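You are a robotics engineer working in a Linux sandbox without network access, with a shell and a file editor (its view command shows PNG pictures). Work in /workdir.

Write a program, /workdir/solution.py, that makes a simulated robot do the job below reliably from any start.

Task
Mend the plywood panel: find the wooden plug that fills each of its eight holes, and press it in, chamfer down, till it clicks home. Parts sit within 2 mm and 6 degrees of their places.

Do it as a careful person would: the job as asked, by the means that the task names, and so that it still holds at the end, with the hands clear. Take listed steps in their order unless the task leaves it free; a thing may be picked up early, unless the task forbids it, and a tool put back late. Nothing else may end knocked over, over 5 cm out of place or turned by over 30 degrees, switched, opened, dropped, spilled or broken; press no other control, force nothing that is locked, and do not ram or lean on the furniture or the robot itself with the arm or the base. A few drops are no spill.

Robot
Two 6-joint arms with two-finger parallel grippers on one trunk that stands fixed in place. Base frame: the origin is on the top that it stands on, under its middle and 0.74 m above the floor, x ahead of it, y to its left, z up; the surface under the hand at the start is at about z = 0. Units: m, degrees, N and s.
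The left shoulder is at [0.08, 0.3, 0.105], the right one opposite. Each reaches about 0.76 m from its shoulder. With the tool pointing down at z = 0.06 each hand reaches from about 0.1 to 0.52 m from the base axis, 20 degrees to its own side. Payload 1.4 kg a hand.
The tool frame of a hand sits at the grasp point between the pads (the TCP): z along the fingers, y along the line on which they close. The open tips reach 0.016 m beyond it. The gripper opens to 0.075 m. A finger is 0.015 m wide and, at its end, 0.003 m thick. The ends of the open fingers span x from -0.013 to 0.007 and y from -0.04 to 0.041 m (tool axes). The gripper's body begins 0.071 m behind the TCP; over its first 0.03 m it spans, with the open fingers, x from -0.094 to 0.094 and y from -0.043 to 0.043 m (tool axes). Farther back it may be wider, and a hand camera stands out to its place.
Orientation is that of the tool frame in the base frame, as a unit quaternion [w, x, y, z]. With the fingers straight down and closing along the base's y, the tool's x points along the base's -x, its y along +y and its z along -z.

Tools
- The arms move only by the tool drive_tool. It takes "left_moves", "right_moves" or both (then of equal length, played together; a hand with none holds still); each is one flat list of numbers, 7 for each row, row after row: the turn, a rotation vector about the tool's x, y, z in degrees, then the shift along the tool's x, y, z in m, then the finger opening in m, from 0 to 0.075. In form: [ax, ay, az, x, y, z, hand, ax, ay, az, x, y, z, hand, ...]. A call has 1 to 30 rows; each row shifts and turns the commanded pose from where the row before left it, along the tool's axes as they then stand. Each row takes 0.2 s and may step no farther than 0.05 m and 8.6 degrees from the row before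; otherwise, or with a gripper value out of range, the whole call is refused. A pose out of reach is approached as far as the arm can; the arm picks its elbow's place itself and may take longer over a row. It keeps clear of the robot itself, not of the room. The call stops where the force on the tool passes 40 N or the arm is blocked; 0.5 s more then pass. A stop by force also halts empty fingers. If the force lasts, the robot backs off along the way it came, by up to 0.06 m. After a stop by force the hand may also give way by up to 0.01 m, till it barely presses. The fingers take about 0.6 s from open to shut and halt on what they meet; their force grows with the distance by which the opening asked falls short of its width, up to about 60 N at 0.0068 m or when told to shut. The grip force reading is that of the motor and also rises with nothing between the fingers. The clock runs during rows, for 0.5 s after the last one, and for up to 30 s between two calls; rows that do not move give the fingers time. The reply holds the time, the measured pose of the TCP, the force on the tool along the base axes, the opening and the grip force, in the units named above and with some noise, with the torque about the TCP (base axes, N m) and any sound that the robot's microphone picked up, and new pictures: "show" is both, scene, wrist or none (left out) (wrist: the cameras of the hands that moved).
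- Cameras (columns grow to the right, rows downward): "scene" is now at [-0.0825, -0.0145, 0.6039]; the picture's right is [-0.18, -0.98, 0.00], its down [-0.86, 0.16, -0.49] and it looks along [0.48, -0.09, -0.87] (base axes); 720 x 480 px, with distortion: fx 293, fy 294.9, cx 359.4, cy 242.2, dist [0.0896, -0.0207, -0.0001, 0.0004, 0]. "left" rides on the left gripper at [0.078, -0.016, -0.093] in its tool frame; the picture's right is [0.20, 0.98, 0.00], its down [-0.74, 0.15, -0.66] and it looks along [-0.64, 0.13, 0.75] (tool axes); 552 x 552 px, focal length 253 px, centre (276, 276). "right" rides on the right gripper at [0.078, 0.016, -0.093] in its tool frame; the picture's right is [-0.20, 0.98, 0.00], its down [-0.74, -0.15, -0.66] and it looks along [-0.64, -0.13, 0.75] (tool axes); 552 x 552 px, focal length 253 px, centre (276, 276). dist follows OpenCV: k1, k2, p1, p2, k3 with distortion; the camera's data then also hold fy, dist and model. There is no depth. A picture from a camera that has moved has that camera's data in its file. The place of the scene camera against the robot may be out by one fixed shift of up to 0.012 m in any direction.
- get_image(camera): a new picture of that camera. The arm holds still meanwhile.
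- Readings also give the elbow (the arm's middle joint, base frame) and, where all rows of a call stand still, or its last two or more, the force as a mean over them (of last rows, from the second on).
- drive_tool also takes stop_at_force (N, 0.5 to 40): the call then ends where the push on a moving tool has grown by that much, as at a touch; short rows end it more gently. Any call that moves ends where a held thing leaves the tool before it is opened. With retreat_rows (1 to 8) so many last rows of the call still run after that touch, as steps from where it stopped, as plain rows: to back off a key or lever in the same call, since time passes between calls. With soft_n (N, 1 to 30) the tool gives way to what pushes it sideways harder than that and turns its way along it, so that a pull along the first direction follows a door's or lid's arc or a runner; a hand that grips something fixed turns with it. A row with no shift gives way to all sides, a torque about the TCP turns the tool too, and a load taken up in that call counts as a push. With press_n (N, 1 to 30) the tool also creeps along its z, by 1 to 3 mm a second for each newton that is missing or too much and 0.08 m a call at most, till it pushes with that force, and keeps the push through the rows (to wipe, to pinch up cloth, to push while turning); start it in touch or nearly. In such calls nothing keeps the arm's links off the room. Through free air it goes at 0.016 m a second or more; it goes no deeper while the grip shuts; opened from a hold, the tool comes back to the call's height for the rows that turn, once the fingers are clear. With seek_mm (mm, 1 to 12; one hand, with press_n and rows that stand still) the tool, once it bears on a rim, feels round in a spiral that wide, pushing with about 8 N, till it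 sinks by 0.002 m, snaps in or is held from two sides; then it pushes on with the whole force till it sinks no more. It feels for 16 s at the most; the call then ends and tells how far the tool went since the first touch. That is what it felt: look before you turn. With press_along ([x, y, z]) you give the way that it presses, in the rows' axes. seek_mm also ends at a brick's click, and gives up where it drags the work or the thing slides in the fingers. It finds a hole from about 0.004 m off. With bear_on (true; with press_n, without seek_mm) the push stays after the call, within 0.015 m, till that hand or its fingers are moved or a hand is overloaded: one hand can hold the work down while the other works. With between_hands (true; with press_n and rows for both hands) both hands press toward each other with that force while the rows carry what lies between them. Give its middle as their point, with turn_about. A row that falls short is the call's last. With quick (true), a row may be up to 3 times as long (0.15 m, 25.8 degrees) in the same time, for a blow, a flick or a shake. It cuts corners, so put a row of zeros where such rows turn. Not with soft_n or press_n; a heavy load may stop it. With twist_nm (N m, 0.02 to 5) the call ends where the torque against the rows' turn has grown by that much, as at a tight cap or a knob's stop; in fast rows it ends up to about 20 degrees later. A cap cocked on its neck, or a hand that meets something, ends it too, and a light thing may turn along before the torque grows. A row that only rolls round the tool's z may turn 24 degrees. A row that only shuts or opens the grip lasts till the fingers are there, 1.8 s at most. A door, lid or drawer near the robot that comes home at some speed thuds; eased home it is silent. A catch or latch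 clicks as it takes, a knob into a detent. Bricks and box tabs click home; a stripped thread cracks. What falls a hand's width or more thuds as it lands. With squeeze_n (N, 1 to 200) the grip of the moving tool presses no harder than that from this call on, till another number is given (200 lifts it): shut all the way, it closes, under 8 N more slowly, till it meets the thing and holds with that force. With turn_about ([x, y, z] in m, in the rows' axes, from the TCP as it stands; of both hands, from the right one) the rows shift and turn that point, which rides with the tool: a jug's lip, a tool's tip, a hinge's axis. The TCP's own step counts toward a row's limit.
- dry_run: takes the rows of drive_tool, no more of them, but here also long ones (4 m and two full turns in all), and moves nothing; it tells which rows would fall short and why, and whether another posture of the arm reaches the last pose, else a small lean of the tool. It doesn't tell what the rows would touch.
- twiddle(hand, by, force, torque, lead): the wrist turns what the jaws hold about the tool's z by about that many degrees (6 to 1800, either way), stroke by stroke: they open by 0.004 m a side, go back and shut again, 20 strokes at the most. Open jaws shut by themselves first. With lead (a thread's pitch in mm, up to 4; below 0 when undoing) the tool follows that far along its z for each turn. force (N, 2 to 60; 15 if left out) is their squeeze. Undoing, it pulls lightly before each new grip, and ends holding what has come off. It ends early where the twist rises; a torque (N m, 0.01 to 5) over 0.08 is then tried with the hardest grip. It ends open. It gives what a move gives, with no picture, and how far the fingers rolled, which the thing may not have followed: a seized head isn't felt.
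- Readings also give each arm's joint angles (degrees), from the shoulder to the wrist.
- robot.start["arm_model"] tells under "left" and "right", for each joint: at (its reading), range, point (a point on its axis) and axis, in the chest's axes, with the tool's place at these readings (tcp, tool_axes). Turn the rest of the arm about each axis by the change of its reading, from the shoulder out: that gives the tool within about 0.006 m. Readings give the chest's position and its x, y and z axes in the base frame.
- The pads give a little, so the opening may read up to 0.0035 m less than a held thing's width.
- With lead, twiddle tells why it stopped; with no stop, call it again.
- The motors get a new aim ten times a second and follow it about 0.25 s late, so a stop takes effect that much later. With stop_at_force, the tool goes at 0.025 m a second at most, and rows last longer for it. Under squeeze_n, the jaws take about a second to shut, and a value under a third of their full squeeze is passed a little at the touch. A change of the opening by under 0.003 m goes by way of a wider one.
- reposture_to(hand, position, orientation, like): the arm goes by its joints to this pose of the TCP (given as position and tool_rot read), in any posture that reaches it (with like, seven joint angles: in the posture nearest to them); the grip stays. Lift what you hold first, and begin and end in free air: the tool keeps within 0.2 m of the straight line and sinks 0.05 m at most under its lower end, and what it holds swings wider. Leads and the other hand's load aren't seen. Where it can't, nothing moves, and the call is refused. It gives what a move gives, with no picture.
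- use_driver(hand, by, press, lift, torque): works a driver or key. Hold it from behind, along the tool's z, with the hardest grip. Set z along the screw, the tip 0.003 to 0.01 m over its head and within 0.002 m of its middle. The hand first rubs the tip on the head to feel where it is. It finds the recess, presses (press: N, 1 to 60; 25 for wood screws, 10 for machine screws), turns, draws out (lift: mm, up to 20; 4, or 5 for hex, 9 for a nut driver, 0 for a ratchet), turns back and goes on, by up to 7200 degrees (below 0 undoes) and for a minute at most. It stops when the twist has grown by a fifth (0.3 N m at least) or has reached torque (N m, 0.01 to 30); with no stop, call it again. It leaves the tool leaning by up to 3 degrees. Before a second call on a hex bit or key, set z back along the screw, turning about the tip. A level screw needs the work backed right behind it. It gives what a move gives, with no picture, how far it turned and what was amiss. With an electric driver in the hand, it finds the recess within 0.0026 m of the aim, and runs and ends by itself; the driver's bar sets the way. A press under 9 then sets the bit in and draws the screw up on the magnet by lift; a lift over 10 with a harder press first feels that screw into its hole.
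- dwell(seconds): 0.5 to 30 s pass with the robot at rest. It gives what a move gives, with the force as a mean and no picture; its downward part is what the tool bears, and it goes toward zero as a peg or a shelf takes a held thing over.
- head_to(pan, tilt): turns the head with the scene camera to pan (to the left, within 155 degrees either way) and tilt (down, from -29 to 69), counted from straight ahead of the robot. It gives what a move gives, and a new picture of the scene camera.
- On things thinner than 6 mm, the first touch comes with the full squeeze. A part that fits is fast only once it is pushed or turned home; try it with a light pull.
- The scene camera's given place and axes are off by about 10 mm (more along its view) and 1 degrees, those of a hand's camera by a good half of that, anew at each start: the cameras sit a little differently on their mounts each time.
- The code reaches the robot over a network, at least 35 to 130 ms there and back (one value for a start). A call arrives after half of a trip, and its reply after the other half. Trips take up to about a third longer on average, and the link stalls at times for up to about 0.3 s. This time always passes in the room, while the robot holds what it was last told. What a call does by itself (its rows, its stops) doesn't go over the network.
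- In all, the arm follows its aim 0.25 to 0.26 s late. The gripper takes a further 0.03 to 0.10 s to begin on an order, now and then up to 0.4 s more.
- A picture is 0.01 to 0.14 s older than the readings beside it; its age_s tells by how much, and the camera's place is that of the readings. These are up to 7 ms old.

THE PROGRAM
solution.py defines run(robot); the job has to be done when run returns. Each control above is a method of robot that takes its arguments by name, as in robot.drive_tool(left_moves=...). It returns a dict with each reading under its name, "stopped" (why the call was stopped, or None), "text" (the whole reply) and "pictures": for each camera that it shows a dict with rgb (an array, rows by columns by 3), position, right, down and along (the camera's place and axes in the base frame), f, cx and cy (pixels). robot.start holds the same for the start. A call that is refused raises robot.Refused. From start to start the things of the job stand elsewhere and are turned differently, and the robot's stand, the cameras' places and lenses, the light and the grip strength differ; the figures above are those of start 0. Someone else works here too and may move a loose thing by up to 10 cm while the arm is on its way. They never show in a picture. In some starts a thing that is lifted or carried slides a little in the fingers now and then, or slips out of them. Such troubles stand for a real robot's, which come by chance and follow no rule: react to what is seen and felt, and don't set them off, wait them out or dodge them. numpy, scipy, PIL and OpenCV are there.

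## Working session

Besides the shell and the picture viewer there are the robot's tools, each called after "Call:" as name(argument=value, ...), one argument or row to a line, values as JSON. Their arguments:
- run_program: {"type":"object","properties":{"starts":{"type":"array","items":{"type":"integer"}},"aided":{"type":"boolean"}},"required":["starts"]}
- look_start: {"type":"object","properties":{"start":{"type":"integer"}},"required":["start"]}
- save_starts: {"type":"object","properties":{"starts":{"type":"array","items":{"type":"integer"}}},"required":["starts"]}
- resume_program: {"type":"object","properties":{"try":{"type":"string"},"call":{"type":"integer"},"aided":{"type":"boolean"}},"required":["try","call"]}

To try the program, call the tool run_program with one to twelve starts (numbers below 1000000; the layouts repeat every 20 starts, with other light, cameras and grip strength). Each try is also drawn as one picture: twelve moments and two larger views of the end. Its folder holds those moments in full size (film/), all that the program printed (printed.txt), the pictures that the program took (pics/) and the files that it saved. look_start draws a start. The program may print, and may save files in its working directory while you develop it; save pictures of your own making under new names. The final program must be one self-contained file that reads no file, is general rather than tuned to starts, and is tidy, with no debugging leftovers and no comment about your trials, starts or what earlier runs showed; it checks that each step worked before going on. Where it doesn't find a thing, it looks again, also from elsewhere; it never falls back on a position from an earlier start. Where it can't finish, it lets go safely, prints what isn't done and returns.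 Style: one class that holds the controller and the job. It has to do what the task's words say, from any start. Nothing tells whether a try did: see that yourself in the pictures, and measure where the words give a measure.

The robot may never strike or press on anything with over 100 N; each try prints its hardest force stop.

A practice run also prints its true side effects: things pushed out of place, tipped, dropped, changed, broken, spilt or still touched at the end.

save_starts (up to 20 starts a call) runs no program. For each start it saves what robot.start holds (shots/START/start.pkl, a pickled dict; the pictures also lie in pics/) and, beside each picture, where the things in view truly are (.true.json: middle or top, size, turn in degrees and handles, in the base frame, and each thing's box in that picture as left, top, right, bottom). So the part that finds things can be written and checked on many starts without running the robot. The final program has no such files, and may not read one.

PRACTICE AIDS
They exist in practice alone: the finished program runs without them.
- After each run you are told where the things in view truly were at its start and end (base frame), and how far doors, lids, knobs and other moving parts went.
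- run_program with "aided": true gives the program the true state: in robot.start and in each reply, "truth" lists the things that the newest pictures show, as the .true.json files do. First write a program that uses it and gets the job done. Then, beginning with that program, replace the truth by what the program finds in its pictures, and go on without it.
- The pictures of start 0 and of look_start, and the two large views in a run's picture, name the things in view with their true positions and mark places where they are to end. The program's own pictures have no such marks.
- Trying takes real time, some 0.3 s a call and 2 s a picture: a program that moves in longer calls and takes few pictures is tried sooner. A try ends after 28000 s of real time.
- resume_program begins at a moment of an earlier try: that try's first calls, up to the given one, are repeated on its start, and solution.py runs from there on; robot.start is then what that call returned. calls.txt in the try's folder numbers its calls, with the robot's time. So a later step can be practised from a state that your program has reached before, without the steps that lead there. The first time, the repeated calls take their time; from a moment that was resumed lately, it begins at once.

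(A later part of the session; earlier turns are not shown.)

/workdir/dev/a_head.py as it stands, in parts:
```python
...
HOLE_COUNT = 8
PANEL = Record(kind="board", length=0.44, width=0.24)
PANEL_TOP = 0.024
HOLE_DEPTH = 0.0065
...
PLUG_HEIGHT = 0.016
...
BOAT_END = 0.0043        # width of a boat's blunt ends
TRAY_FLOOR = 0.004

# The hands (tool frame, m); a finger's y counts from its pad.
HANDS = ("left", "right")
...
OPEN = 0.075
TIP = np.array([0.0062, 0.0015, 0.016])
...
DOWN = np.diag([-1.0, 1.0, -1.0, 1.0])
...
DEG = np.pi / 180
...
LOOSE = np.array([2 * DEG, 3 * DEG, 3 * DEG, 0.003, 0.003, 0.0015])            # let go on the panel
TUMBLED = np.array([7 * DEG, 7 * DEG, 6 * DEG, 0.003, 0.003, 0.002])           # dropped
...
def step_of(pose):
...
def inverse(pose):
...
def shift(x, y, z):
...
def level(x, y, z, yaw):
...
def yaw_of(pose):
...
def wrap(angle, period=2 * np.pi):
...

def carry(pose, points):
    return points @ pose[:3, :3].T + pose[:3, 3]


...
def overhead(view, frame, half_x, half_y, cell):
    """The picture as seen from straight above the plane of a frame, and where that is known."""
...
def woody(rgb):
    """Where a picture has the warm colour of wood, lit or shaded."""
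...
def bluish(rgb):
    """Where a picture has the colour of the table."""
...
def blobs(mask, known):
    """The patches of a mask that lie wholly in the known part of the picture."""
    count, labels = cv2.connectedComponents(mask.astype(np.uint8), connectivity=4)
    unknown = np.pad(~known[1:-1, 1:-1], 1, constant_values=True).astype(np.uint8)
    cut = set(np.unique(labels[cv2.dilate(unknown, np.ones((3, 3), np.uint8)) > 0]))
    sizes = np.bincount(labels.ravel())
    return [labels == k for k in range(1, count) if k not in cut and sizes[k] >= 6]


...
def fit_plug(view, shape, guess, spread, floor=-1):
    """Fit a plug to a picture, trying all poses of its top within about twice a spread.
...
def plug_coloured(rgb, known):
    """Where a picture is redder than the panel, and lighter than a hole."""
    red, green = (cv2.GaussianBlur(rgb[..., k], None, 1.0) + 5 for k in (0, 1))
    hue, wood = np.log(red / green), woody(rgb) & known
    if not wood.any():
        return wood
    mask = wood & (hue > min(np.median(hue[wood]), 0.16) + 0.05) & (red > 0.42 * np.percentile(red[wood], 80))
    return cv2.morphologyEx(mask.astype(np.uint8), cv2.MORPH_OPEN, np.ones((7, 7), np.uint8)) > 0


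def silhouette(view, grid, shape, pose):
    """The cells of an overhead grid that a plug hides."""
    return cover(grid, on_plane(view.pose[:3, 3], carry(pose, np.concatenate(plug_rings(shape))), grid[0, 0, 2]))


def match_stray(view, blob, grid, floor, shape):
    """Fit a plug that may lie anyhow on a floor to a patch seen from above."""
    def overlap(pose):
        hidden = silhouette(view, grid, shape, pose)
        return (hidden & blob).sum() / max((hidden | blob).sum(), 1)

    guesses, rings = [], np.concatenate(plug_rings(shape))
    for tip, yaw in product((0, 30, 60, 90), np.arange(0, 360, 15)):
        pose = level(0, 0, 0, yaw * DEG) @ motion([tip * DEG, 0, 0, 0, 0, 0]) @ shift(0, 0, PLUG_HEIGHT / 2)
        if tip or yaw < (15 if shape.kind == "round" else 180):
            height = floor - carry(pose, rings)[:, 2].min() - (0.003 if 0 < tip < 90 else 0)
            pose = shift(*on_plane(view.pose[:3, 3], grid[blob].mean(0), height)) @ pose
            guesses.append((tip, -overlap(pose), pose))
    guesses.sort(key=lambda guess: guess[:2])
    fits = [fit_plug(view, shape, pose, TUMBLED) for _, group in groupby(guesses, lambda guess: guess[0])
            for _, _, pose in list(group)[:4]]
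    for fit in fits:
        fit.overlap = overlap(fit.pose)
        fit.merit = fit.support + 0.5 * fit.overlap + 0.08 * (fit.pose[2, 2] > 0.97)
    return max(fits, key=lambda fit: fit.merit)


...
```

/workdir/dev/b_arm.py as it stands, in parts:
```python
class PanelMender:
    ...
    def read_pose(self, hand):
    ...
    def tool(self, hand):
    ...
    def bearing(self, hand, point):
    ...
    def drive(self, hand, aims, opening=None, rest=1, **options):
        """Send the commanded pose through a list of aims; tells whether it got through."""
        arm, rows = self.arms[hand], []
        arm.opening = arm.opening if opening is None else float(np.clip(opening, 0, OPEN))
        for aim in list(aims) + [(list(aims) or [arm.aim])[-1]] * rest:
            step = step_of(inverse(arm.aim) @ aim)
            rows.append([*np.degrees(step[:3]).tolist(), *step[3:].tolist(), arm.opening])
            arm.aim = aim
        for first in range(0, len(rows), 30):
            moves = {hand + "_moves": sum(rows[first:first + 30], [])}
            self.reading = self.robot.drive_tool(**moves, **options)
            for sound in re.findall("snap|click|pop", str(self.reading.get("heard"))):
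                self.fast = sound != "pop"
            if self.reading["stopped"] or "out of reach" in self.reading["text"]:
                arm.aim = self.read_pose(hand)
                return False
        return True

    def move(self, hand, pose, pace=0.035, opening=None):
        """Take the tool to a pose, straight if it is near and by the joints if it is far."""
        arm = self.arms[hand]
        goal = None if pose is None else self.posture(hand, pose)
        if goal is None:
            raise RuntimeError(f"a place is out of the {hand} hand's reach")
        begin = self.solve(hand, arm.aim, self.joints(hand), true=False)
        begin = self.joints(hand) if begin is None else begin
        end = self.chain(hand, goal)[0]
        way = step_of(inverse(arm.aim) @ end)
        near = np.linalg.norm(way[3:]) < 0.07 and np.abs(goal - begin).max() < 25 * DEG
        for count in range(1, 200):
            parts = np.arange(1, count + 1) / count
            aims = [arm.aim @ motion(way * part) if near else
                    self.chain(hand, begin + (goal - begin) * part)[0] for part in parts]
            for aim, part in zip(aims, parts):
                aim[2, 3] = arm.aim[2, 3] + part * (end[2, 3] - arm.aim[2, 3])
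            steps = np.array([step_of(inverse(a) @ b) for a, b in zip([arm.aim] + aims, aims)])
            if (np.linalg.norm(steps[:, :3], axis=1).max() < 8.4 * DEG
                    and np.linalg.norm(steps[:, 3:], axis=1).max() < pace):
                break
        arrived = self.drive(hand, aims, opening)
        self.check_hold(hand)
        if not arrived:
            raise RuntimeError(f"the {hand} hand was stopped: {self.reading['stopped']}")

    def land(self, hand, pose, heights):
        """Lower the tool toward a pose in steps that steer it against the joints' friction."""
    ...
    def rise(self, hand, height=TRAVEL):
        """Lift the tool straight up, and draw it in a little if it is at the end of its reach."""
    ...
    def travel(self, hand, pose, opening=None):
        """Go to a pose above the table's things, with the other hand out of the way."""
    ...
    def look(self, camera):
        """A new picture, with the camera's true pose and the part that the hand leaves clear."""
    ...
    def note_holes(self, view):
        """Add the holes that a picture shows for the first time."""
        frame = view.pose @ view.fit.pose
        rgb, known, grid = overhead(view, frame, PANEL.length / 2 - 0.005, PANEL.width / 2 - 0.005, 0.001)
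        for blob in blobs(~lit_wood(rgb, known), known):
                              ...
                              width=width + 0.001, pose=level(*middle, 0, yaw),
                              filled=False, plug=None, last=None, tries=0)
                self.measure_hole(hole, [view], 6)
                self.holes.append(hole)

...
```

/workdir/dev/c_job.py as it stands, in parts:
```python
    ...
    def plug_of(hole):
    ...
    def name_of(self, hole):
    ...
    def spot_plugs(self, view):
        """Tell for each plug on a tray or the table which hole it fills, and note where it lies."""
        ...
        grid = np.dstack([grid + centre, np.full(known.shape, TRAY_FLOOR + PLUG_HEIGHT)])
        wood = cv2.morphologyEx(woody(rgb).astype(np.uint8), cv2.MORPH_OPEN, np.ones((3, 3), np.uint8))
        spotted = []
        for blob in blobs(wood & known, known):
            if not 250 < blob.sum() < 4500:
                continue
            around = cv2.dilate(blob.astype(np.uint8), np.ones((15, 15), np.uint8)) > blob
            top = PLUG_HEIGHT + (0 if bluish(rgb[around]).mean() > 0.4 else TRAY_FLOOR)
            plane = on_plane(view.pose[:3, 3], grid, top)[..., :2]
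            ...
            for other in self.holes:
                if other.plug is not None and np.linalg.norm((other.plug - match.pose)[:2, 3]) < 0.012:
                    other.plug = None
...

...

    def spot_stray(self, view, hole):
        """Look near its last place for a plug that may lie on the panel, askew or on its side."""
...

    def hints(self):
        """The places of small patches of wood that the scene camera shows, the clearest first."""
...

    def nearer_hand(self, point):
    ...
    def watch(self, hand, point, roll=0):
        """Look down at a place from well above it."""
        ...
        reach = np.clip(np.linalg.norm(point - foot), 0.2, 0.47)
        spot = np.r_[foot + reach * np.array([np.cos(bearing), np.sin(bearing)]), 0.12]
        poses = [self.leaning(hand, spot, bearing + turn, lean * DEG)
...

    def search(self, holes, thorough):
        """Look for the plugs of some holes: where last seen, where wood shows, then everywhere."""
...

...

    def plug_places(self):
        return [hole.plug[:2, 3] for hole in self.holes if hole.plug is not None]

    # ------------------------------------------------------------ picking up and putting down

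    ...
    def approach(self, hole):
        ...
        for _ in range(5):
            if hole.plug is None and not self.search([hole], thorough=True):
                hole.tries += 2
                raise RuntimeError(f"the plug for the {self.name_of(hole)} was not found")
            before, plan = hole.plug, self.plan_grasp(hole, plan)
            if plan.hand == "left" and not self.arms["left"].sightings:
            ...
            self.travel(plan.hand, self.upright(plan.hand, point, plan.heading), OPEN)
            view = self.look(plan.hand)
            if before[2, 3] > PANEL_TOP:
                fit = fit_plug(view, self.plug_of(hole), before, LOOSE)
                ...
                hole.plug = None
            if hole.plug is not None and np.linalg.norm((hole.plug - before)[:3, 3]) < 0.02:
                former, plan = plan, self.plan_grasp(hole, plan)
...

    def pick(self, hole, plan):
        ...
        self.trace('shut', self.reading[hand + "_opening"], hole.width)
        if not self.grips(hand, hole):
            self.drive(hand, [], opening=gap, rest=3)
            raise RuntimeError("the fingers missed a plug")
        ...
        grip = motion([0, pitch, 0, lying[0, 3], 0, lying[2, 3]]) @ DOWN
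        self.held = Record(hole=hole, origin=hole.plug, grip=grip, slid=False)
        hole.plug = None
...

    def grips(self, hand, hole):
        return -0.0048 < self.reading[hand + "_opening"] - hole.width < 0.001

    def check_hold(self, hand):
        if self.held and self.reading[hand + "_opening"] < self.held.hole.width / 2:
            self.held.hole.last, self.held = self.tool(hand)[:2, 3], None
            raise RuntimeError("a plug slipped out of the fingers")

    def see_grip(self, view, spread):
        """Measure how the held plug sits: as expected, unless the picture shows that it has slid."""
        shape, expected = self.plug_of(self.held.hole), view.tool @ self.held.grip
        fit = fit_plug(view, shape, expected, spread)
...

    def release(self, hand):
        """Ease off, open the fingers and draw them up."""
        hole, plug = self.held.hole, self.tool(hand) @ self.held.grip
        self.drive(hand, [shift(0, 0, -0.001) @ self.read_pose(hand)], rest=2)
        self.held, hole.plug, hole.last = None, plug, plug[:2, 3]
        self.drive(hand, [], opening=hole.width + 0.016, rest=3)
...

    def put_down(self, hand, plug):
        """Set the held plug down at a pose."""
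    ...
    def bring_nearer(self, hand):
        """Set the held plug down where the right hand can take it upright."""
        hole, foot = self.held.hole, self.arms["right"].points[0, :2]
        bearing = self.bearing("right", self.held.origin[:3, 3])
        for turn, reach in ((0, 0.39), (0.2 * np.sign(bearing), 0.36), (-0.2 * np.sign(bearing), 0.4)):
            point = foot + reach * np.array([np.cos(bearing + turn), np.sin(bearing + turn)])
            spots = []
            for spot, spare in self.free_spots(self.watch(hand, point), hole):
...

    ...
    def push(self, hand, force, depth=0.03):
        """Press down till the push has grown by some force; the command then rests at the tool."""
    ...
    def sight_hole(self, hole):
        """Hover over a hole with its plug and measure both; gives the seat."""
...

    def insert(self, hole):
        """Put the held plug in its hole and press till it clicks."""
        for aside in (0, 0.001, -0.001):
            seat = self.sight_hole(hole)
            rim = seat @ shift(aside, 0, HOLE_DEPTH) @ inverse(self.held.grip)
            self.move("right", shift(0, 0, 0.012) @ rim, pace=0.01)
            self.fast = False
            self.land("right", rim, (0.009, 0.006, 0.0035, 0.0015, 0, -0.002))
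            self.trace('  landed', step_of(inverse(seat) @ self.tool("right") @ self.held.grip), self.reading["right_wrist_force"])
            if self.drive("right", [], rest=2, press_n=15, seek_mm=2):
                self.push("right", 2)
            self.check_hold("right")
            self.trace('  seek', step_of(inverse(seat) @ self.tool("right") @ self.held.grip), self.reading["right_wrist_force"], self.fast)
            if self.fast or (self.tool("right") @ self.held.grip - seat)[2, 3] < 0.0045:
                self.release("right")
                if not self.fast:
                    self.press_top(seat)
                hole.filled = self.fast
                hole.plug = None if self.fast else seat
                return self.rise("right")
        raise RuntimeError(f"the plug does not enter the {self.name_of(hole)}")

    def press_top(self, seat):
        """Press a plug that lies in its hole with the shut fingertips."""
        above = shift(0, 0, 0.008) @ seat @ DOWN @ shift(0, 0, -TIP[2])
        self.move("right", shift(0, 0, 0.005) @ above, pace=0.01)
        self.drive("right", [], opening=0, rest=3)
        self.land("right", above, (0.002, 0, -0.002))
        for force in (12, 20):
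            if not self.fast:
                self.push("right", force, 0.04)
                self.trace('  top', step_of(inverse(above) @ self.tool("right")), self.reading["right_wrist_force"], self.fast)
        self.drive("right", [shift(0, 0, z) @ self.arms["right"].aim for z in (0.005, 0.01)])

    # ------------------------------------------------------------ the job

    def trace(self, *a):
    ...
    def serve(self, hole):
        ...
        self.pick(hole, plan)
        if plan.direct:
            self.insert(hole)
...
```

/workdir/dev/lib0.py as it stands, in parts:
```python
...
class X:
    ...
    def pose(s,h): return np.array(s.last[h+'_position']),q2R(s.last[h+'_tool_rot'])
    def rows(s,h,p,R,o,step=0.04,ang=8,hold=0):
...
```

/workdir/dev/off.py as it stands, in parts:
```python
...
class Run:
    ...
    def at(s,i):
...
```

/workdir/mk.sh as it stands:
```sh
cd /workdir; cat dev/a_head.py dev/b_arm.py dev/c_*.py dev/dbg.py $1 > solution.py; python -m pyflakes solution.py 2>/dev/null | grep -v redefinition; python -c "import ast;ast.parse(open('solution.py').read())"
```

```bash
cd /workdir; python - <<'E'
def sub(s,a,b):
    assert s.count(a)==1,(s.count(a),a);return s.replace(a,b)
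def between(s,a,b,new):
    i=s.index(a);j=s.index(b,i) if b else len(s);return s[:i]+new+s[j:]
s=open('dev/a_head.py').read()
s=between(s,'    mask = wood & (hue >','def silhouette','''    return wood & (hue > min(np.median(hue[wood]), 0.16) + 0.05) & (red > 0.42 * np.percentile(red[wood], 80))


def opened(mask, size):
    return cv2.morphologyEx(mask.astype(np.uint8), cv2.MORPH_OPEN, np.ones((size, size), np.uint8)) > 0


def grown(mask, size):
    return cv2.dilate(mask.astype(np.uint8), np.ones((size, size), np.uint8)) > 0


''')
s=between(s,'LOOSE = ','TUMBLED','LOOSE = np.array([3 * DEG, 5 * DEG, 1 * DEG, 0.002, 0.0015, 0.002])            # let go in its hole\n')
s=sub(s,'def carry(pose, points):','''def tilt_of(pose):
    return np.arccos(np.clip(pose[2, 2], -1, 1))


def carry(pose, points):''')
s=sub(s,'''    unknown = np.pad(~known[1:-1, 1:-1], 1, constant_values=True).astype(np.uint8)
    cut = set(np.unique(labels[cv2.dilate(unknown, np.ones((3, 3), np.uint8)) > 0]))
''','''    cut = set(np.unique(labels[grown(np.pad(~known[1:-1, 1:-1], 1, constant_values=True), 3)]))
''')
s=sub(s,'TRAY_FLOOR = 0.004\n','TRAY_FLOOR = 0.004\nTRIES = 9                # how often one plug is picked up at the most\n')
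open('dev/a_head.py','w').write(s)

s=open('dev/b_arm.py').read()
s=sub(s,'filled=False, plug=None, last=None, tries=0)','filled=False, plug=None, last=None, stray=False, tries=0, aside=0)')
s=sub(s,'''        arrived = self.drive(hand, aims, opening)
        self.check_hold(hand)
        if not arrived:
''','''        if not self.drive(hand, aims, opening):
''')
s=sub(s,'''            if self.reading["stopped"] or "out of reach" in self.reading["text"]:
                arm.aim = self.read_pose(hand)
                return False
        return True
''','''            through = not self.reading["stopped"] and "out of reach" not in self.reading["text"]
            arm.aim = aims[:first + 30][-1] if through else self.read_pose(hand)
            self.check_hold(hand)
            if not through:
                return False
        return True
''')
s=between(s,'        arm, rows = self.arms[hand], []','        for first in range','''        arm, rows = self.arms[hand], []
        arm.opening = arm.opening if opening is None else float(np.clip(opening, 0, OPEN))
        aims = aims + [(aims or [arm.aim])[-1]] * rest
        for before, aim in zip([arm.aim] + aims, aims):
            step = step_of(inverse(before) @ aim)
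            rows.append([*np.degrees(step[:3]).tolist(), *step[3:].tolist(), arm.opening])
''')
open('dev/b_arm.py','w').write(s)

s=open('dev/c_job.py').read()
s=sub(s,'''        wood = cv2.morphologyEx(woody(rgb).astype(np.uint8), cv2.MORPH_OPEN, np.ones((3, 3), np.uint8))
        spotted = []
        for blob in blobs(wood & known, known):''','''        spotted = []
        for blob in blobs(opened(woody(rgb), 3) & known, known):''')
s=sub(s,'''            around = cv2.dilate(blob.astype(np.uint8), np.ones((15, 15), np.uint8)) > blob
            top = PLUG_HEIGHT + (0 if bluish(rgb[around]).mean() > 0.4 else TRAY_FLOOR)''','''            top = PLUG_HEIGHT + (0 if bluish(rgb[grown(blob, 15) & ~blob]).mean() > 0.4 else TRAY_FLOOR)''')
s=sub(s,"                if other.plug is not None and np.linalg.norm((other.plug - match.pose)[:2, 3]) < 0.012:","                if other.plug is not None and np.linalg.norm((other.plug - match.pose)[:2, 3]) < 0.012:")
s=between(s,'    def spot_stray(','    def hints(','''    def over_panel(self, point, margin=0.0):
        x, y, _ = np.abs(carry(inverse(self.panel), np.r_[point[:2], 0]))
        return x < PANEL.length / 2 + margin and y < PANEL.width / 2 + margin

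    def spot_stray(self, view, hole, near):
        """Look round a place for a plug that may lie on the panel, askew or on its side."""
        rgb, known, grid = overhead(view, level(*near, PANEL_TOP, 0), 0.16, 0.16, 0.001)
        grid = np.dstack([grid + near, np.full(known.shape, PANEL_TOP)])
        mask, shape = plug_coloured(rgb, known), self.plug_of(hole)
        for other in self.holes:
            if other is not hole and other.plug is not None and np.linalg.norm(other.plug[:2, 3] - near) < 0.3:
                mask &= ~grown(silhouette(view, grid, other, other.plug), 5)
        fits = [match_stray(view, blob, grid, PANEL_TOP if self.over_panel(grid[blob].mean(0)) else 0.002, shape)
                for blob in blobs(opened(mask, 7), np.ones_like(known))
                if 0.3 * PLUG_HEIGHT < blob.sum() * 1e-6 / shape.length < 3 * shape.width + 0.03]
        self.trace('stray', [(round(f.merit, 2), round(tilt_of(f.pose) / DEG), np.round(f.pose[:3, 3], 3)) for f in sorted(fits, key=lambda f: -f.merit)[:2]])
        best = max(fits, key=lambda fit: fit.merit, default=None)
        return best.pose if best is not None and best.merit > 1.1 else None

    def sight_plug(self, view, hole, near):
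        """Note where a hole's plug lies, if a picture shows it flat or straying round a place."""
        flat = any(other is hole for other in self.spot_plugs(view))
        stray = self.spot_stray(view, hole, near) if hole.stray or not flat else None
        hole.stray = not flat or (stray is not None and tilt_of(stray) > 25 * DEG)
        if hole.stray:
            hole.plug, hole.last = stray, hole.last if stray is None else stray[:2, 3]

''')
s=sub(s,"spot = np.r_[foot + reach * np.array([np.cos(bearing), np.sin(bearing)]), 0.12]","spot = np.r_[foot + reach * np.array([np.cos(bearing), np.sin(bearing)]), 0.09 if self.held else 0.12]")
s=between(s,'    def search(','    def plug_places','''    def new_hints(self):
        """The places of wood in the scene camera's picture at which no plug is known to lie."""
        known = [hole.plug[:2, 3] for hole in self.holes if hole.plug is not None]
        for point in self.hints():
            known += [hole.plug[:2, 3] for hole in self.holes if hole.plug is not None]
            if all(np.linalg.norm(point - other) > 0.03 for other in known):
                known.append(point)
                yield point, 0

    def take_stock(self):
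        """Look at each patch of wood till a plug is known for every hole."""
        for point, roll in self.new_hints():
            self.trace('watch', point, roll)
            self.spot_plugs(self.watch(self.nearer_hand(point), point, roll))
            if all(hole.plug is not None for hole in self.holes):
                return

    def search(self, hole):
        """Look for a plug where it was last seen, then where wood shows, then everywhere."""
        last = [] if hole.last is None else [(hole.last, roll * DEG) for roll in (0, 50, -50)]
        table = [(np.array([x, y]), 30 * DEG) for y in np.arange(0.2, -0.85, -0.14) for x in (0.2, 0.33, 0.46)]
        for places in (last, self.new_hints(), table):
            for point, roll in places:
                self.trace('watch', point, roll)
                self.sight_plug(self.watch(self.nearer_hand(point), point, roll), hole, point)
                if hole.plug is not None:
                    return
        hole.tries += TRIES // 2
        raise RuntimeError(f"the plug for the {self.name_of(hole)} was not found")

''')
s=between(s,'    def plug_places','    # ------------------------------------------------------------ picking up','')
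s=sub(s,'''        known = [hole.plug[:2, 3] for hole in self.holes if hole.plug is not None]
        for point in self.hints():
            known += [hole.plug[:2, 3] for hole in self.holes if hole.plug is not None]
            if all(np.linalg.norm(point - other) > 0.03 for other in known):
                known.append(point)
''','''        tried = []
        for point in self.hints():
            plugs = [hole.plug[:2, 3] for hole in self.holes if hole.plug is not None]
            if all(np.linalg.norm(point - other) > 0.03 for other in tried + plugs):
                tried.append(point)
''')
s=sub(s,'''            if hole.plug is None and not self.search([hole], thorough=True):
                hole.tries += 2
                raise RuntimeError(f"the plug for the {self.name_of(hole)} was not found")
''','''            if hole.plug is None:
                self.search(hole)
''')
s=between(s,'            view = self.look(plan.hand)\n            if before[2, 3]','            if hole.plug is not None and np.linalg.norm((hole.plug - before)','            self.sight_plug(self.look(plan.hand), hole, before[:2, 3])\n')
s=sub(s,'''        if not self.grips(hand, hole):
''','''        spare = self.reading[hand + "_opening"] - hole.width
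        if not -0.0048 < spare < (0.01 if hole.stray else 0.001):
''')
s=between(s,'    def grips(','    def see_grip(','''    def check_hold(self, hand):
        if self.held and (self.reading[hand + "_opening"] < self.held.hole.width / 2
                          or "left the tool" in (self.reading["stopped"] or "")):
            hole, self.held = self.held.hole, None
            hole.last, hole.stray = self.tool(hand)[:2, 3], True
            raise RuntimeError("a plug slipped out of the fingers")

''')
s=sub(s,'grip=grip, slid=False)','grip=grip, slid=hole.stray)')
s=sub(s,'''        hole, plug = self.held.hole, self.tool(hand) @ self.held.grip
''','''        hole, plug = self.held.hole, self.tool(hand) @ self.held.grip
        hole.stray = self.held.slid
''')
s=between(s,'''        bearing = self.bearing("right", self.held.origin''','''            spots = []''','''        points = [foot + 0.39 * np.array([np.cos(turn), np.sin(turn)]) for turn in np.arange(-72, 73, 12) * DEG]
        points.sort(key=lambda point: np.linalg.norm(point - self.held.origin[:2, 3]))
        for point in [point for point in points if not self.over_panel(point, 0.02)][:3]:
''')
s=between(s,'    def insert(self, hole):','    def press_top','''    def insert(self, hole):
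        """Put the held plug in its hole and press it home; tells whether it has left the hand."""
        for aside in (0, 0.001, -0.001):
            seat = self.sight_hole(hole)
            if self.held.slid and hole.tries < TRIES - 2:
                break
            rim = seat @ shift(hole.aside + aside, 0, HOLE_DEPTH) @ inverse(self.held.grip)
            self.move("right", shift(0, 0, 0.012) @ rim, pace=0.01)
            self.fast = False
            self.land("right", rim, (0.009, 0.006, 0.0035, 0.0015, 0, -0.002))
            self.trace('  landed', step_of(inverse(seat) @ self.tool("right") @ self.held.grip), self.reading["right_wrist_force"])
            if self.drive("right", [], rest=2, press_n=15, seek_mm=2):
                self.push("right", 2)
            self.trace('  seek', step_of(inverse(seat) @ self.tool("right") @ self.held.grip), self.reading["right_wrist_force"], self.fast)
            if self.fast or (self.tool("right") @ self.held.grip - seat)[2, 3] < 0.0045:
                self.release("right")
                if not self.fast and self.lies_level(hole, seat):
                    self.press_top(seat)
                self.rise("right")
                hole.filled, hole.plug, hole.stray = self.fast, seat, not self.fast
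                return True
        return False

    def lies_level(self, hole, seat):
        """Look whether a plug has gone into its hole with both ends; if not, mend the aim."""
        self.travel("right", shift(0, 0, 0.045) @ seat @ DOWN @ shift(0, 0, -TIP[2]), OPEN)
        fit = fit_plug(self.look("right"), self.plug_of(hole), shift(0, 0, 0.002) @ seat, LOOSE,
                       floor=seat[2, 3] - PLUG_HEIGHT + HOLE_DEPTH + 0.001)
        miss = step_of(inverse(seat) @ fit.pose)
        self.trace('  lies', miss, round(fit.support, 2))
        if abs(miss[1]) > 5 * DEG:
            hole.aside = np.clip(hole.aside + 0.001 * np.sign(miss[1]), -0.002, 0.002)
            return False
        return fit.support > 0.7 and np.hypot(*miss[3:5]) < 0.004

''')
s=sub(s,'''        self.move("right", shift(0, 0, 0.005) @ above, pace=0.01)
        self.drive("right", [], opening=0, rest=3)
''','''        self.drive("right", [], opening=0, rest=3)
        self.move("right", shift(0, 0, 0.005) @ above, pace=0.01)
''')
s=between(s,'        if plan.direct:','',"""        if not (plan.direct and not self.held.slid and self.insert(hole)):
            self.bring_nearer(plan.hand)

    def let_go(self):
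        \"\"\"Set down what the hand holds: on a free spot, where it lay, or else where the hand is.\"\"\"
        def lower(hand):
            self.push(hand, 4, 0.15)
            self.release(hand)

        for way in (self.bring_nearer, lambda hand: self.put_down(hand, self.held.origin), lower):
            if self.held:
                self.attempt(way, self.working)
        self.attempt(self.rise, self.working)

    def attempt(self, step, *arguments):
        \"\"\"Do a step, and tell whether it went through.\"\"\"
        try:
            step(*arguments)
            return True
        except (RuntimeError, ValueError, np.linalg.LinAlgError, self.robot.Refused) as trouble:
            print("Trouble:", trouble)
            self.trace('TROUBLE', trouble)
            return False

    def fill_holes(self):
        \"\"\"Serve the holes whose plugs lie nearest first, which clears room for the far ones.\"\"\"
        def rank(hole):
            far = 1 if hole.last is None else np.linalg.norm(hole.last - self.arms["right"].points[0, :2])
            return hole.tries // 6, not hole.stray, far

        while todo := [hole for hole in self.holes if not hole.filled and hole.tries < TRIES]:
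            hole = min(todo, key=rank)
            hole.tries += 1
            self.trace('=====', self.name_of(hole), hole.tries)
            if not self.attempt(self.serve, hole):
                self.let_go()

    def mend(self):
        if self.attempt(self.survey):
            self.attempt(self.take_stock)
            self.fill_holes()
        for hand in HANDS:
            self.attempt(self.park, hand)
        for hole in self.holes:
            if not hole.filled:
                print(f"Not done: the {self.name_of(hole)} has no plug home.")
        if len(self.holes) < HOLE_COUNT:
            print(f"Not done: only {len(self.holes)} of the {HOLE_COUNT} holes were found.")
""")
open('dev/c_job.py','w').write(s)
E
grep -n "check_hold\|plug_places\|LOOSE\|grips(" dev/[abc]_*.py; sh mk.sh
```

```text
dev/a_head.py:58:LOOSE = np.array([3 * DEG, 5 * DEG, 1 * DEG, 0.002, 0.0015, 0.002])            # let go in its hole
dev/b_arm.py:140:            self.check_hold(hand)
dev/c_job.py:212:    def check_hold(self, hand):
dev/c_job.py:379:        fit = fit_plug(self.look("right"), self.plug_of(hole), shift(0, 0, 0.002) @ seat, LOOSE,
```

```bash
cd /workdir; python - <<'E'
exec(open('/dev/stdin').read()) if 0 else None
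def sub(s,a,b):
    assert s.count(a)==1,(s.count(a),a);return s.replace(a,b)
s=open('dev/c_job.py').read()
s=sub(s,"match_stray(view, blob, grid, PANEL_TOP if self.over_panel(grid[blob].mean(0)) else 0.002, shape)","match_stray(view, blob, grid, self.floor_at(grid[blob].mean(0)), shape)")
s=sub(s,'''    def spot_stray(''','''    def floor_at(self, point):
        """About how high a plug's foot lies at a place."""
        if any(np.linalg.norm((self.panel @ hole.pose)[:2, 3] - point[:2]) < 0.012 for hole in self.holes):
            return PANEL_TOP - 0.7 * HOLE_DEPTH
        return PANEL_TOP if self.over_panel(point) else TRAY_FLOOR / 2

    def spot_stray(''')
open('dev/c_job.py','w').write(s)
s=open('dev/a_head.py').read()
s=sub(s,"    fits = [fit_plug(view, shape, pose, TUMBLED) for _, group in groupby(guesses, lambda guess: guess[0])\n            for _, _, pose in list(group)[:4]]",
"    fits = [fit_plug(view, shape, pose, TUMBLED, PANEL_TOP if floor > TRAY_FLOOR else -1)\n            for _, group in groupby(guesses, lambda guess: guess[0]) for _, _, pose in list(group)[:4]]")
open('dev/a_head.py','w').write(s)
E
cat > dev/t36.py <<'E'
exec(open('dev/off.py').read())
D=pickle.load(open('dev/data025.pkl','rb'));Rs={}
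for run,c,tag,hi,tr in D:
    if tag!='seat' or tr[1]>50: continue
    R=Rs.setdefault(run,None) or Run(run);Rs[run]=R
    m,v=R.at(c);hole=m.holes[hi];p=[t for t in R.L[0][2]['truth'] if 'panel' in t['name']][0]
    X=m.panel@inverse(level(*p['centre'][:2],PANEL_TOP,yaw_of(m.panel)+wrap(p['yaw']*DEG-yaw_of(m.panel),np.pi)))
    cen=carry(X,np.array(tr[0]))
    for h in m.holes:
        if h.filled: h.plug=m.panel@h.pose@shift(0,0,PLUG_HEIGHT-HOLE_DEPTH)
    o=[];m.trace=lambda *a:o.append(a)
    P=m.spot_stray(v,hole,cen[:2])
    print(run[-2:],c,hole.kind[0],round(hole.length*1e3),'t',tr[1],'|',[(float(a),b) for a,b,_ in o[0][1]],None if P is None else np.round((carry(P,np.array([0,0,-.008]))-cen)*1e3))
E
time python dev/t36.py
```

```text
31 75 r 31 t 14 | [(1.48, 11)] [ 2. -0. -1.]
31 118 b 83 t 0 | [(1.47, 7)] [-0. -1.  0.]
31 161 r 26 t 0 | [(1.38, 1), (1.11, 34)] [-1. -0. -0.]
31 203 o 46 t 1 | [(1.5, 4)] [ 0. -2. -0.]
31 255 b 59 t 9 | [(1.35, 3), (0.86, 9)] [-0. -3. -1.]
31 343 o 62 t 1 | [(1.5, 4), (0.92, 8)] [-1.  0. -2.]
31 395 r 21 t 0 | [(1.41, 1), (1.04, 73)] [-1.  0. -0.]
33 69 r 25 t 25 | [(0.98, 6)] None
33 147 b 58 t 10 | [(1.24, 1), (0.77, 3)] [-2. -6.  3.]
33 216 o 62 t 13 | [(1.45, 3), (0.57, 62)] [ 2. -0. -2.]
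33 608 b 82 t 5 | [(1.46, 5), (0.87, 9)] [-1. -1. -3.]
33 681 o 46 t 2 | [(1.45, 4), (0.91, 112)] [-1. -1. -0.]
34 74 r 25 t 23 | [(1.28, 16)] [-3. -0. -1.]
34 141 b 58 t 0 | [(1.34, 9)] [-2. -2.  3.]
34 184 r 30 t 0 | [(1.41, 2), (0.94, 72)] [ 1. -1.  0.]
34 252 o 62 t 8 | [(1.47, 7), (0.56, 49)] [-2.  2. -1.]
34 316 o 46 t 2 | [(1.47, 3), (0.92, 29)] [-0. -2.  0.]
34 368 r 20 t 33 | [(1.28, 26), (0.86, 46)] [-2.  1. -2.]
34 435 r 40 t 15 | [(1.35, 13), (0.87, 76)] [ 0.  1. -3.]
34 480 b 82 t 2 | [(1.25, 9)] [-1.  2.  2.]
real	1m31.551s
user	2m40.294s
sys	0m7.817s
```

```bash
cd /workdir; sh mk.sh
```

```text
(no output)
```

Call:
run_program(
  starts=[35,36,37,38,39,42],
  aided=true,
)

```text
start 35: the program ran to its end; ended at 712 s after 423 calls; force stops 0; side effects: none; picture: runs/026_start35/film.png
truly, at the start (base frame, m): plywood panel middle [0.32, -0.28, 0.012], turned -99.0 degrees; small boat plug middle [0.297, 0.074, 0.012], turned -100.0 degrees; tiny round plug middle [0.289, 0.164, 0.012], turned -86.0 degrees; large oval plug middle [0.216, 0.139, 0.012], turned -78.0 degrees; small oval plug middle [0.369, -0.686, 0.012], turned -122.0 degrees; large round plug middle [0.362, 0.16, 0.012], turned -86.0 degrees; large boat plug middle [0.29, -0.648, 0.012], turned -75.0 degrees; small round plug middle [0.227, 0.044, 0.012], turned -86.0 degrees; plug tray middle [0.293, 0.104, 0.006], turned -86.0 degrees; sound board middle [0.666, 0.054, 0.036], turned -90.0 degrees; plug tray middle [0.362, -0.644, 0.006], turned -87.0 degrees; sound board middle [0.67, 0.051, 0.012], turned -89.0 degrees
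truly, at the end (base frame, m): plywood panel middle [0.319, -0.28, 0.012], turned -99.0 degrees; medium round plug middle [0.292, -0.116, 0.025], turned 26.0 degrees; small boat plug middle [0.257, -0.218, 0.025], turned 81.0 degrees; tiny round plug middle [0.276, -0.315, 0.025], turned -129.0 degrees; large oval plug middle [0.232, -0.427, 0.026], turned 81.0 degrees; small oval plug middle [0.407, -0.142, 0.025], turned -98.0 degrees; large round plug middle [0.368, -0.22, 0.026], turned -103.0 degrees; large boat plug middle [0.373, -0.345, 0.025], turned 82.0 degrees; small round plug middle [0.33, -0.432, 0.025], turned 174.0 degrees; plug tray middle [0.362, -0.644, 0.006], turned -87.0 degrees; plug tray middle [0.293, 0.104, 0.006], turned -86.0 degrees

start 36: the program ran to its end; ended at 823 s after 493 calls; force stops 0; side effects: none; picture: runs/026_start36/film.png
truly, at the start (base frame, m): plywood panel middle [0.305, -0.282, 0.012], turned -93.0 degrees; medium round plug middle [0.278, -0.619, 0.012], turned -76.0 degrees; small boat plug middle [0.31, 0.086, 0.012], turned -106.0 degrees; tiny round plug middle [0.311, 0.176, 0.012], turned -92.0 degrees; large oval plug middle [0.235, 0.158, 0.012], turned -84.0 degrees; small oval plug middle [0.307, -0.712, 0.012], turned -111.0 degrees; large round plug middle [0.382, 0.166, 0.012], turned -92.0 degrees; large boat plug middle [0.222, -0.69, 0.012], turned -64.0 degrees; small round plug middle [0.238, 0.063, 0.012], turned -92.0 degrees; plug tray middle [0.309, 0.116, 0.006], turned -92.0 degrees; sound board middle [0.666, 0.054, 0.036], turned -90.0 degrees; sound board middle [0.67, 0.051, 0.012], turned -89.0 degrees; plug tray middle [0.291, -0.673, 0.006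], turned -76.0 degrees
truly, at the end (base frame, m): plywood panel middle [0.305, -0.282, 0.012], turned -93.0 degrees; medium round plug middle [0.262, -0.121, 0.025], turned 37.0 degrees; small boat plug middle [0.237, -0.226, 0.025], turned -94.0 degrees; tiny round plug middle [0.264, -0.32, 0.025], turned -130.0 degrees; large oval plug middle [0.232, -0.436, 0.025], turned -93.0 degrees; small oval plug middle [0.379, -0.136, 0.026], turned -93.0 degrees; large round plug middle [0.347, -0.217, 0.025], turned -105.0 degrees; large boat plug middle [0.364, -0.341, 0.026], turned -94.0 degrees; small round plug middle [0.329, -0.432, 0.025], turned 170.0 degrees; plug tray middle [0.291, -0.673, 0.006], turned -76.0 degrees; plug tray middle [0.309, 0.116, 0.006], turned -92.0 degrees; sealed glue tub middle [0.66, 0.7, 0.062], turned -105.0 degrees

start 37: the program ran to its end; ended at 699 s after 451 calls; force stops 0; side effects: none; picture: runs/026_start37/film.png
truly, at the start (base frame, m): plywood panel middle [0.281, -0.292, 0.012], turned -90.0 degrees; medium round plug middle [0.272, -0.628, 0.012], turned -61.0 degrees; small boat plug middle [0.299, 0.087, 0.012], turned -81.0 degrees; tiny round plug middle [0.262, 0.169, 0.012], turned -67.0 degrees; large oval plug middle [0.201, 0.121, 0.012], turned -59.0 degrees; small oval plug middle [0.323, -0.711, 0.012], turned -96.0 degrees; large round plug middle [0.331, 0.19, 0.012], turned -67.0 degrees; large boat plug middle [0.236, -0.711, 0.012], turned -49.0 degrees; small round plug middle [0.243, 0.035, 0.012], turned -67.0 degrees; plug tray middle [0.285, 0.113, 0.006], turned -67.0 degrees; sound board middle [0.666, 0.054, 0.036], turned -90.0 degrees; sound board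 middle [0.67, 0.051, 0.012], turned -89.0 degrees; plug tray middle [0.299, -0.676, 0.006], turned -61.0 degrees
truly, at the end (base frame, m): plywood panel middle [0.28, -0.292, 0.012], turned -90.0 degrees; medium round plug middle [0.229, -0.133, 0.025], turned 57.0 degrees; small boat plug middle [0.21, -0.239, 0.025], turned 89.0 degrees; tiny round plug middle [0.242, -0.332, 0.025], turned -70.0 degrees; large oval plug middle [0.216, -0.449, 0.026], turned 89.0 degrees; small oval plug middle [0.347, -0.142, 0.025], turned 90.0 degrees; large round plug middle [0.32, -0.225, 0.026], turned -78.0 degrees; large boat plug middle [0.342, -0.348, 0.025], turned -90.0 degrees; small round plug middle [0.313, -0.441, 0.025], turned -162.0 degrees; plug tray middle [0.299, -0.676, 0.006], turned -61.0 degrees; plug tray middle [0.285, 0.113, 0.006], turned -67.0 degrees; sealed glue tub middle [0.66, 0.7, 0.062], turned -105.0 degrees

start 38: the program ran to its end; ended at 2070 s after 1144 calls; force stops 0; side effects: none; picture: runs/026_start38/film.png
truly, at the start (base frame, m): plywood panel middle [0.281, -0.286, 0.012], turned -86.0 degrees; medium round plug middle [0.253, -0.636, 0.012], turned -57.0 degrees; small boat plug middle [0.386, 0.069, 0.012], turned -87.0 degrees; tiny round plug middle [0.358, 0.154, 0.012], turned -73.0 degrees; large oval plug middle [0.292, 0.113, 0.012], turned -65.0 degrees; small oval plug middle [0.31, -0.714, 0.012], turned -92.0 degrees; large round plug middle [0.429, 0.167, 0.012], turned -73.0 degrees; large boat plug middle [0.223, -0.721, 0.012], turned -45.0 degrees; small round plug middle [0.324, 0.024, 0.012], turned -73.0 degrees; plug tray middle [0.376, 0.097, 0.006], turned -73.0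 degrees; sound board middle [0.666, 0.054, 0.036], turned -90.0 degrees; sound board middle [0.67, 0.051, 0.012], turned -89.0 degrees; plug tray middle [0.283, -0.682, 0.006], turned -57.0 degrees
truly, at the end (base frame, m): plywood panel middle [0.281, -0.286, 0.012], turned -86.0 degrees; medium round plug middle [0.217, -0.132, 0.025], turned 37.0 degrees; small boat plug middle [0.206, -0.24, 0.025], turned 94.0 degrees; tiny round plug middle [0.246, -0.33, 0.025], turned -106.0 degrees; large oval plug middle [0.228, -0.448, 0.026], turned 94.0 degrees; small oval plug middle [0.335, -0.132, 0.025], turned 94.0 degrees; large round plug middle [0.315, -0.217, 0.025], turned -99.0 degrees; large boat plug middle [0.347, -0.338, 0.025], turned 94.0 degrees; small round plug middle [0.324, -0.432, 0.025], turned -150.0 degrees; plug tray middle [0.283, -0.682, 0.006], turned -57.0 degrees; plug tray middle [0.376, 0.097, 0.006], turned -73.0 degrees
Trouble: the plug for the round hole of 34 by 34 mm could not be placed for sure
Trouble: the plug for the round hole of 34 by 34 mm could not be placed for sure
Trouble: the plug for the round hole of 34 by 34 mm could not be placed for sure
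Trouble: the plug for the round hole of 34 by 34 mm could not be placed for sure
Trouble: the plug for the round hole of 34 by 34 mm could not be placed for sure
Trouble: the plug for the round hole of 34 by 34 mm could not be placed for sure
Trouble: the plug for the round hole of 34 by 34 mm could not be placed for sure
Trouble: the plug for the round hole of 34 by 34 mm was not found
Not done: the round hole of 34 by 34 mm has no plug home.

start 39: the program ran to its end; ended at 630 s after 374 calls; force stops 0; side effects: none; picture: runs/026_start39/film.png
truly, at the start (base frame, m): plywood panel middle [0.361, -0.283, 0.012], turned -83.0 degrees; medium round plug middle [0.304, -0.621, 0.012], turned -104.0 degrees; small boat plug middle [0.228, 0.076, 0.012], turned -121.0 degrees; tiny round plug middle [0.252, 0.163, 0.012], turned -107.0 degrees; large oval plug middle [0.175, 0.166, 0.012], turned -99.0 degrees; small oval plug middle [0.286, -0.716, 0.012], turned -139.0 degrees; large round plug middle [0.319, 0.134, 0.012], turned -107.0 degrees; large boat plug middle [0.221, -0.657, 0.012], turned -92.0 degrees; small round plug middle [0.152, 0.073, 0.012], turned -107.0 degrees; plug tray middle [0.235, 0.106, 0.006], turned -107.0 degrees; sound board middle [0.666, 0.054, 0.036], turned -90.0 degrees; sound board middle [0.67, 0.051, 0.012], turned -89.0 degrees; plug tray middle [0.291, -0.674, 0.006], turned -104.0 degrees
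truly, at the end (base frame, m): plywood panel middle [0.361, -0.283, 0.012], turned -83.0 degrees; medium round plug middle [0.289, -0.133, 0.025], turned -16.0 degrees; small boat plug middle [0.284, -0.241, 0.025], turned -83.0 degrees; tiny round plug middle [0.328, -0.329, 0.025], turned -132.0 degrees; large oval plug middle [0.317, -0.448, 0.025], turned -83.0 degrees; small oval plug middle [0.407, -0.126, 0.025], turned -83.0 degrees; large round plug middle [0.391, -0.212, 0.026], turned -130.0 degrees; large boat plug middle [0.429, -0.331, 0.025], turned -83.0 degrees; small round plug middle [0.412, -0.427, 0.025], turned 153.0 degrees; plug tray middle [0.291, -0.674, 0.006], turned -104.0 degrees; plug tray middle [0.235, 0.106, 0.006], turned -107.0 degrees

start 42: the program ran to its end; ended at 782 s after 482 calls; force stops 0; side effects: none; picture: runs/026_start42/film.png
truly, at the start (base frame, m): plywood panel middle [0.33, -0.271, 0.012], turned -95.0 degrees; medium round plug middle [0.31, -0.62, 0.012], turned -107.0 degrees; small boat plug middle [0.311, 0.076, 0.012], turned -101.0 degrees; tiny round plug middle [0.304, 0.166, 0.012], turned -87.0 degrees; large oval plug middle [0.23, 0.143, 0.012], turned -79.0 degrees; small oval plug middle [0.286, -0.714, 0.012], turned -142.0 degrees; large round plug middle [0.377, 0.161, 0.012], turned -87.0 degrees; large boat plug middle [0.225, -0.651, 0.012], turned -95.0 degrees; small round plug middle [0.24, 0.048, 0.012], turned -87.0 degrees; plug tray middle [0.307, 0.106, 0.006], turned -87.0 degrees; sound board middle [0.666, 0.054, 0.036], turned -90.0 degrees; sound board middle [0.67, 0.051, 0.012], turned -89.0 degrees; plug tray middle [0.294, -0.673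, 0.006], turned -107.0 degrees
truly, at the end (base frame, m): plywood panel middle [0.33, -0.271, 0.012], turned -95.0 degrees; medium round plug middle [0.29, -0.11, 0.025], turned -30.0 degrees; small boat plug middle [0.263, -0.214, 0.025], turned 85.0 degrees; tiny round plug middle [0.289, -0.309, 0.025], turned -127.0 degrees; large oval plug middle [0.254, -0.424, 0.025], turned -95.0 degrees; small oval plug middle [0.407, -0.127, 0.025], turned -95.0 degrees; large round plug middle [0.374, -0.208, 0.026], turned -101.0 degrees; large boat plug middle [0.387, -0.332, 0.025], turned -95.0 degrees; small round plug middle [0.351, -0.423, 0.025], turned 175.0 degrees; plug tray middle [0.294, -0.673, 0.006], turned -107.0 degrees; plug tray middle [0.307, 0.106, 0.006], turned -87.0 degrees; sealed glue tub middle [0.66, 0.7, 0.062], turned -105.0 degrees
Trouble: the fingers missed a plug
```

```bash
cd /workdir; for s in 35 36 37 38 39 42; do echo "== $s"; grep -E " holes " runs/026_start$s/dbg.txt | cut -c1-220; done; grep -hE "seek|lies| top |TROUBLE|=====" runs/026*/dbg.txt | awk '/=====/{n=$4" "$7" t"$NF;next} /seek/{printf "\n%s seek %s", n, substr($0,index($0,"["),index($0,"]")-index($0,"[")+1) " " $NF;next} /lies/{printf " | lies %s", substr($0,index($0,"["));next} / top /{printf " | top %s", $NF}' | tr -s ' ' | grep -v "True$" ; grep -hE "seek" runs/026*/dbg.txt | grep -c True;  grep -hE " top " runs/026*/dbg.txt | grep -c True
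```

```text
== 35
20 32s holes 10 [['r', 40.3, 40.3], ['r', 25.4, 25.4], ['b', 82.4, 28.2], ['o', 46.3, 20.6], ['b', 58.6, 18.4], ['r', 30.4, 30.4], ['r', 20.5, 20.5], ['o', 62.2, 30.5]]
== 36
20 33s holes 10 [['r', 20.4, 20.4], ['r', 40.3, 40.3], ['r', 25.4, 25.4], ['b', 82.5, 28.3], ['o', 46.3, 20.5], ['b', 58.6, 18.4], ['r', 30.4, 30.4], ['o', 62.1, 30.5]]
== 37
18 28s holes 9 [['r', 20.4, 20.4], ['r', 40.3, 40.3], ['r', 25.4, 25.4], ['b', 82.5, 28.2], ['o', 46.3, 20.5], ['b', 58.5, 18.4], ['r', 30.4, 30.4], ['o', 61.9, 30.5]]
== 38
66 157s holes 10 [['r', 20.4, 20.4], ['r', 40.3, 40.3], ['r', 25.4, 25.4], ['b', 82.5, 28.2], ['o', 46.3, 20.5], ['b', 58.5, 18.4], ['r', 30.4, 30.4], ['r', 34.4, 34.4], ['o', 62.1, 30.5]]
== 39
20 32s holes 10 [['r', 20.5, 20.5], ['r', 40.4, 40.4], ['r', 25.5, 25.5], ['b', 82.6, 28.3], ['o', 46.4, 20.6], ['b', 58.6, 18.5], ['r', 30.5, 30.5], ['o', 62.2, 30.5]]
== 42
20 32s holes 10 [['r', 40.4, 40.4], ['r', 25.5, 25.5], ['b', 82.6, 28.3], ['o', 46.4, 20.6], ['b', 58.6, 18.5], ['r', 30.4, 30.4], ['r', 20.5, 20.5], ['o', 62.2, 30.6]]

boat 82 t1 seek [ 1. 2.4 -0.2 -0.7 0.1 5.6] False
boat 59 t2 seek [-1.2 3.1 0.1 -1.4 0.1 2.9] False | lies [-1.1 8.3 -0.3 -0.5 0.8 1.3] 0.98
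round 30 t1 seek [-0. 0.3 -0.5 -0.9 2. 5.1] False
boat 83 t2 seek [ 0.5 3. -0.5 -0.6 -0.8 3.9] False | lies [ 3.9 4.4 -0.7 -0.4 -2.8 -1.1] 0.98 | top False | top False
boat 59 t3 seek [ 0.4 -0.7 0.3 -0.1 -0.1 1.8] False | lies [-2.6 1.8 -1. -3.1 1.5 4.4] 0.92 | top False | top False
14
34
```

```bash
cd /workdir; grep -n -E "lies|top .*False|TROUBLE" runs/026*/dbg.txt | grep -E "False|TROUBLE" | grep -v "34 by 34" | cut -c1-150; for s in 35 36 37 39 42; do grep -c "=====" runs/026_start$s/dbg.txt; done; grep -E "sighted" runs/026_start38/dbg.txt | cut -c1-220; grep -B12 -A3 "TROUBLE" runs/026_start42/dbg.txt | cut -c1-170
```

```text
runs/026_start38/dbg.txt:636:551 1096s   top [-0.   0.3 -0.2  0.1  0.3  2.4] [0.9, -0.2, 1.0] False
runs/026_start38/dbg.txt:638:552 1099s   top [-0.4  1.1 -0.3  1.1 -2.6  2.9] [-1.5, 0.1, 1.7] False
runs/026_start42/dbg.txt:77:164 292s TROUBLE the fingers missed a plug
runs/026_start42/dbg.txt:108:224 383s   top [ 0.6  0.3 -0.2 -0.4 -0.9  2.8] [1.2, 0.2, 1.4] False
runs/026_start42/dbg.txt:110:225 386s   top [ 1.   0.2 -0.2  0.3 -1.4  3. ] [-0.8, -0.1, 2.0] False
runs/026_start42/dbg.txt:140:283 470s   top [-0.2  0.1  0.1  1.3  0.8  2.9] [-1.1, 0.6, 1.9] False
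13
15
13
11
15
20 31s sighted right [0.4, 0.4, 1.0, 0.6, 0.6, 1.3, 0.9, 0.9, 0.9, 1.0] [0.82, 0.75, 0.85, 0.83, 0.62, 0.91, 0.77, 1.0, 1.0, 0.86] 0.9
43 96s sighted right [0.6, 0.4, 0.7, 0.6, 0.5, 1.5, 1.5, 0.6, 0.5, 1.2] [0.89, 0.87, 0.85, 0.86, 0.77, 1.0, 1.0, 1.0, 1.0, 1.0] 0.8
66 157s sighted right [0.5, 0.4, 0.6, 0.4, 0.3, 1.6, 0.6, 0.8, 0.8, 0.8] [0.9, 0.86, 0.85, 0.83, 0.78, 1.0, 1.0, 1.0, 1.0, 1.0] 0.8
80 206s sighted left [0.7, 1.2, 1.4, 1.9, 0.5, 0.9] [0.9, 0.91, 1.0, 0.91, 0.94, 0.89] 0.9
139       >> stopped in row 2 (right hand): the force on the tool changed by as much as was asked; the commanded pose now l  
139 258s   seek [-0.1 -0.2 -0.   0.6 -0.4  1.2] [-0.1, 0.0, 0.2] False
145 264s   lies [ 1.6  0.2 -0.8  0.1 -0.4  0.6] 1.0
151       >> stopped in row 10 (right hand): the force on the tool changed by as much as was asked; the commanded pose now  snap 
151 273s   top [ 0.1  0.7 -0.1 -1.1 -3.4  6.6] [1.1, -0.6, 1.2] True
153 275s ===== boat hole of 59 by 18 mm 1
156 282s blob [0.316 0.075] [[59, 0.05, 0.97, 17.2], [46, 0.25, 0.4, 16.8]]
156 282s blob [0.241 0.141] [[62, 0.01, 0.89, 17.7], [40, 0.59, 0.14, 18.8]]
156 282s blob [0.313 0.162] [[20, 0.01, 0.99, 16.3]]
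156 282s plan left False 12.6019 [0.3165 0.0722 0.0172] 76.864
162 289s down [ 0.1  0.1  0.1  0.1 -0.5  0.4]
163 291s shut 0.0 0.0185
164 292s TROUBLE the fingers missed a plug
165 294s ===== boat hole of 59 by 18 mm 2
167 296s blob [0.381 0.087] [[59, 0.05, 1.0, 17.2], [46, 0.28, 0.51, 14.6]]
169 299s blob [0.384 0.087] [[59, 0.05, 1.0, 17.6], [46, 0.32, 0.39, 18.1]]
```

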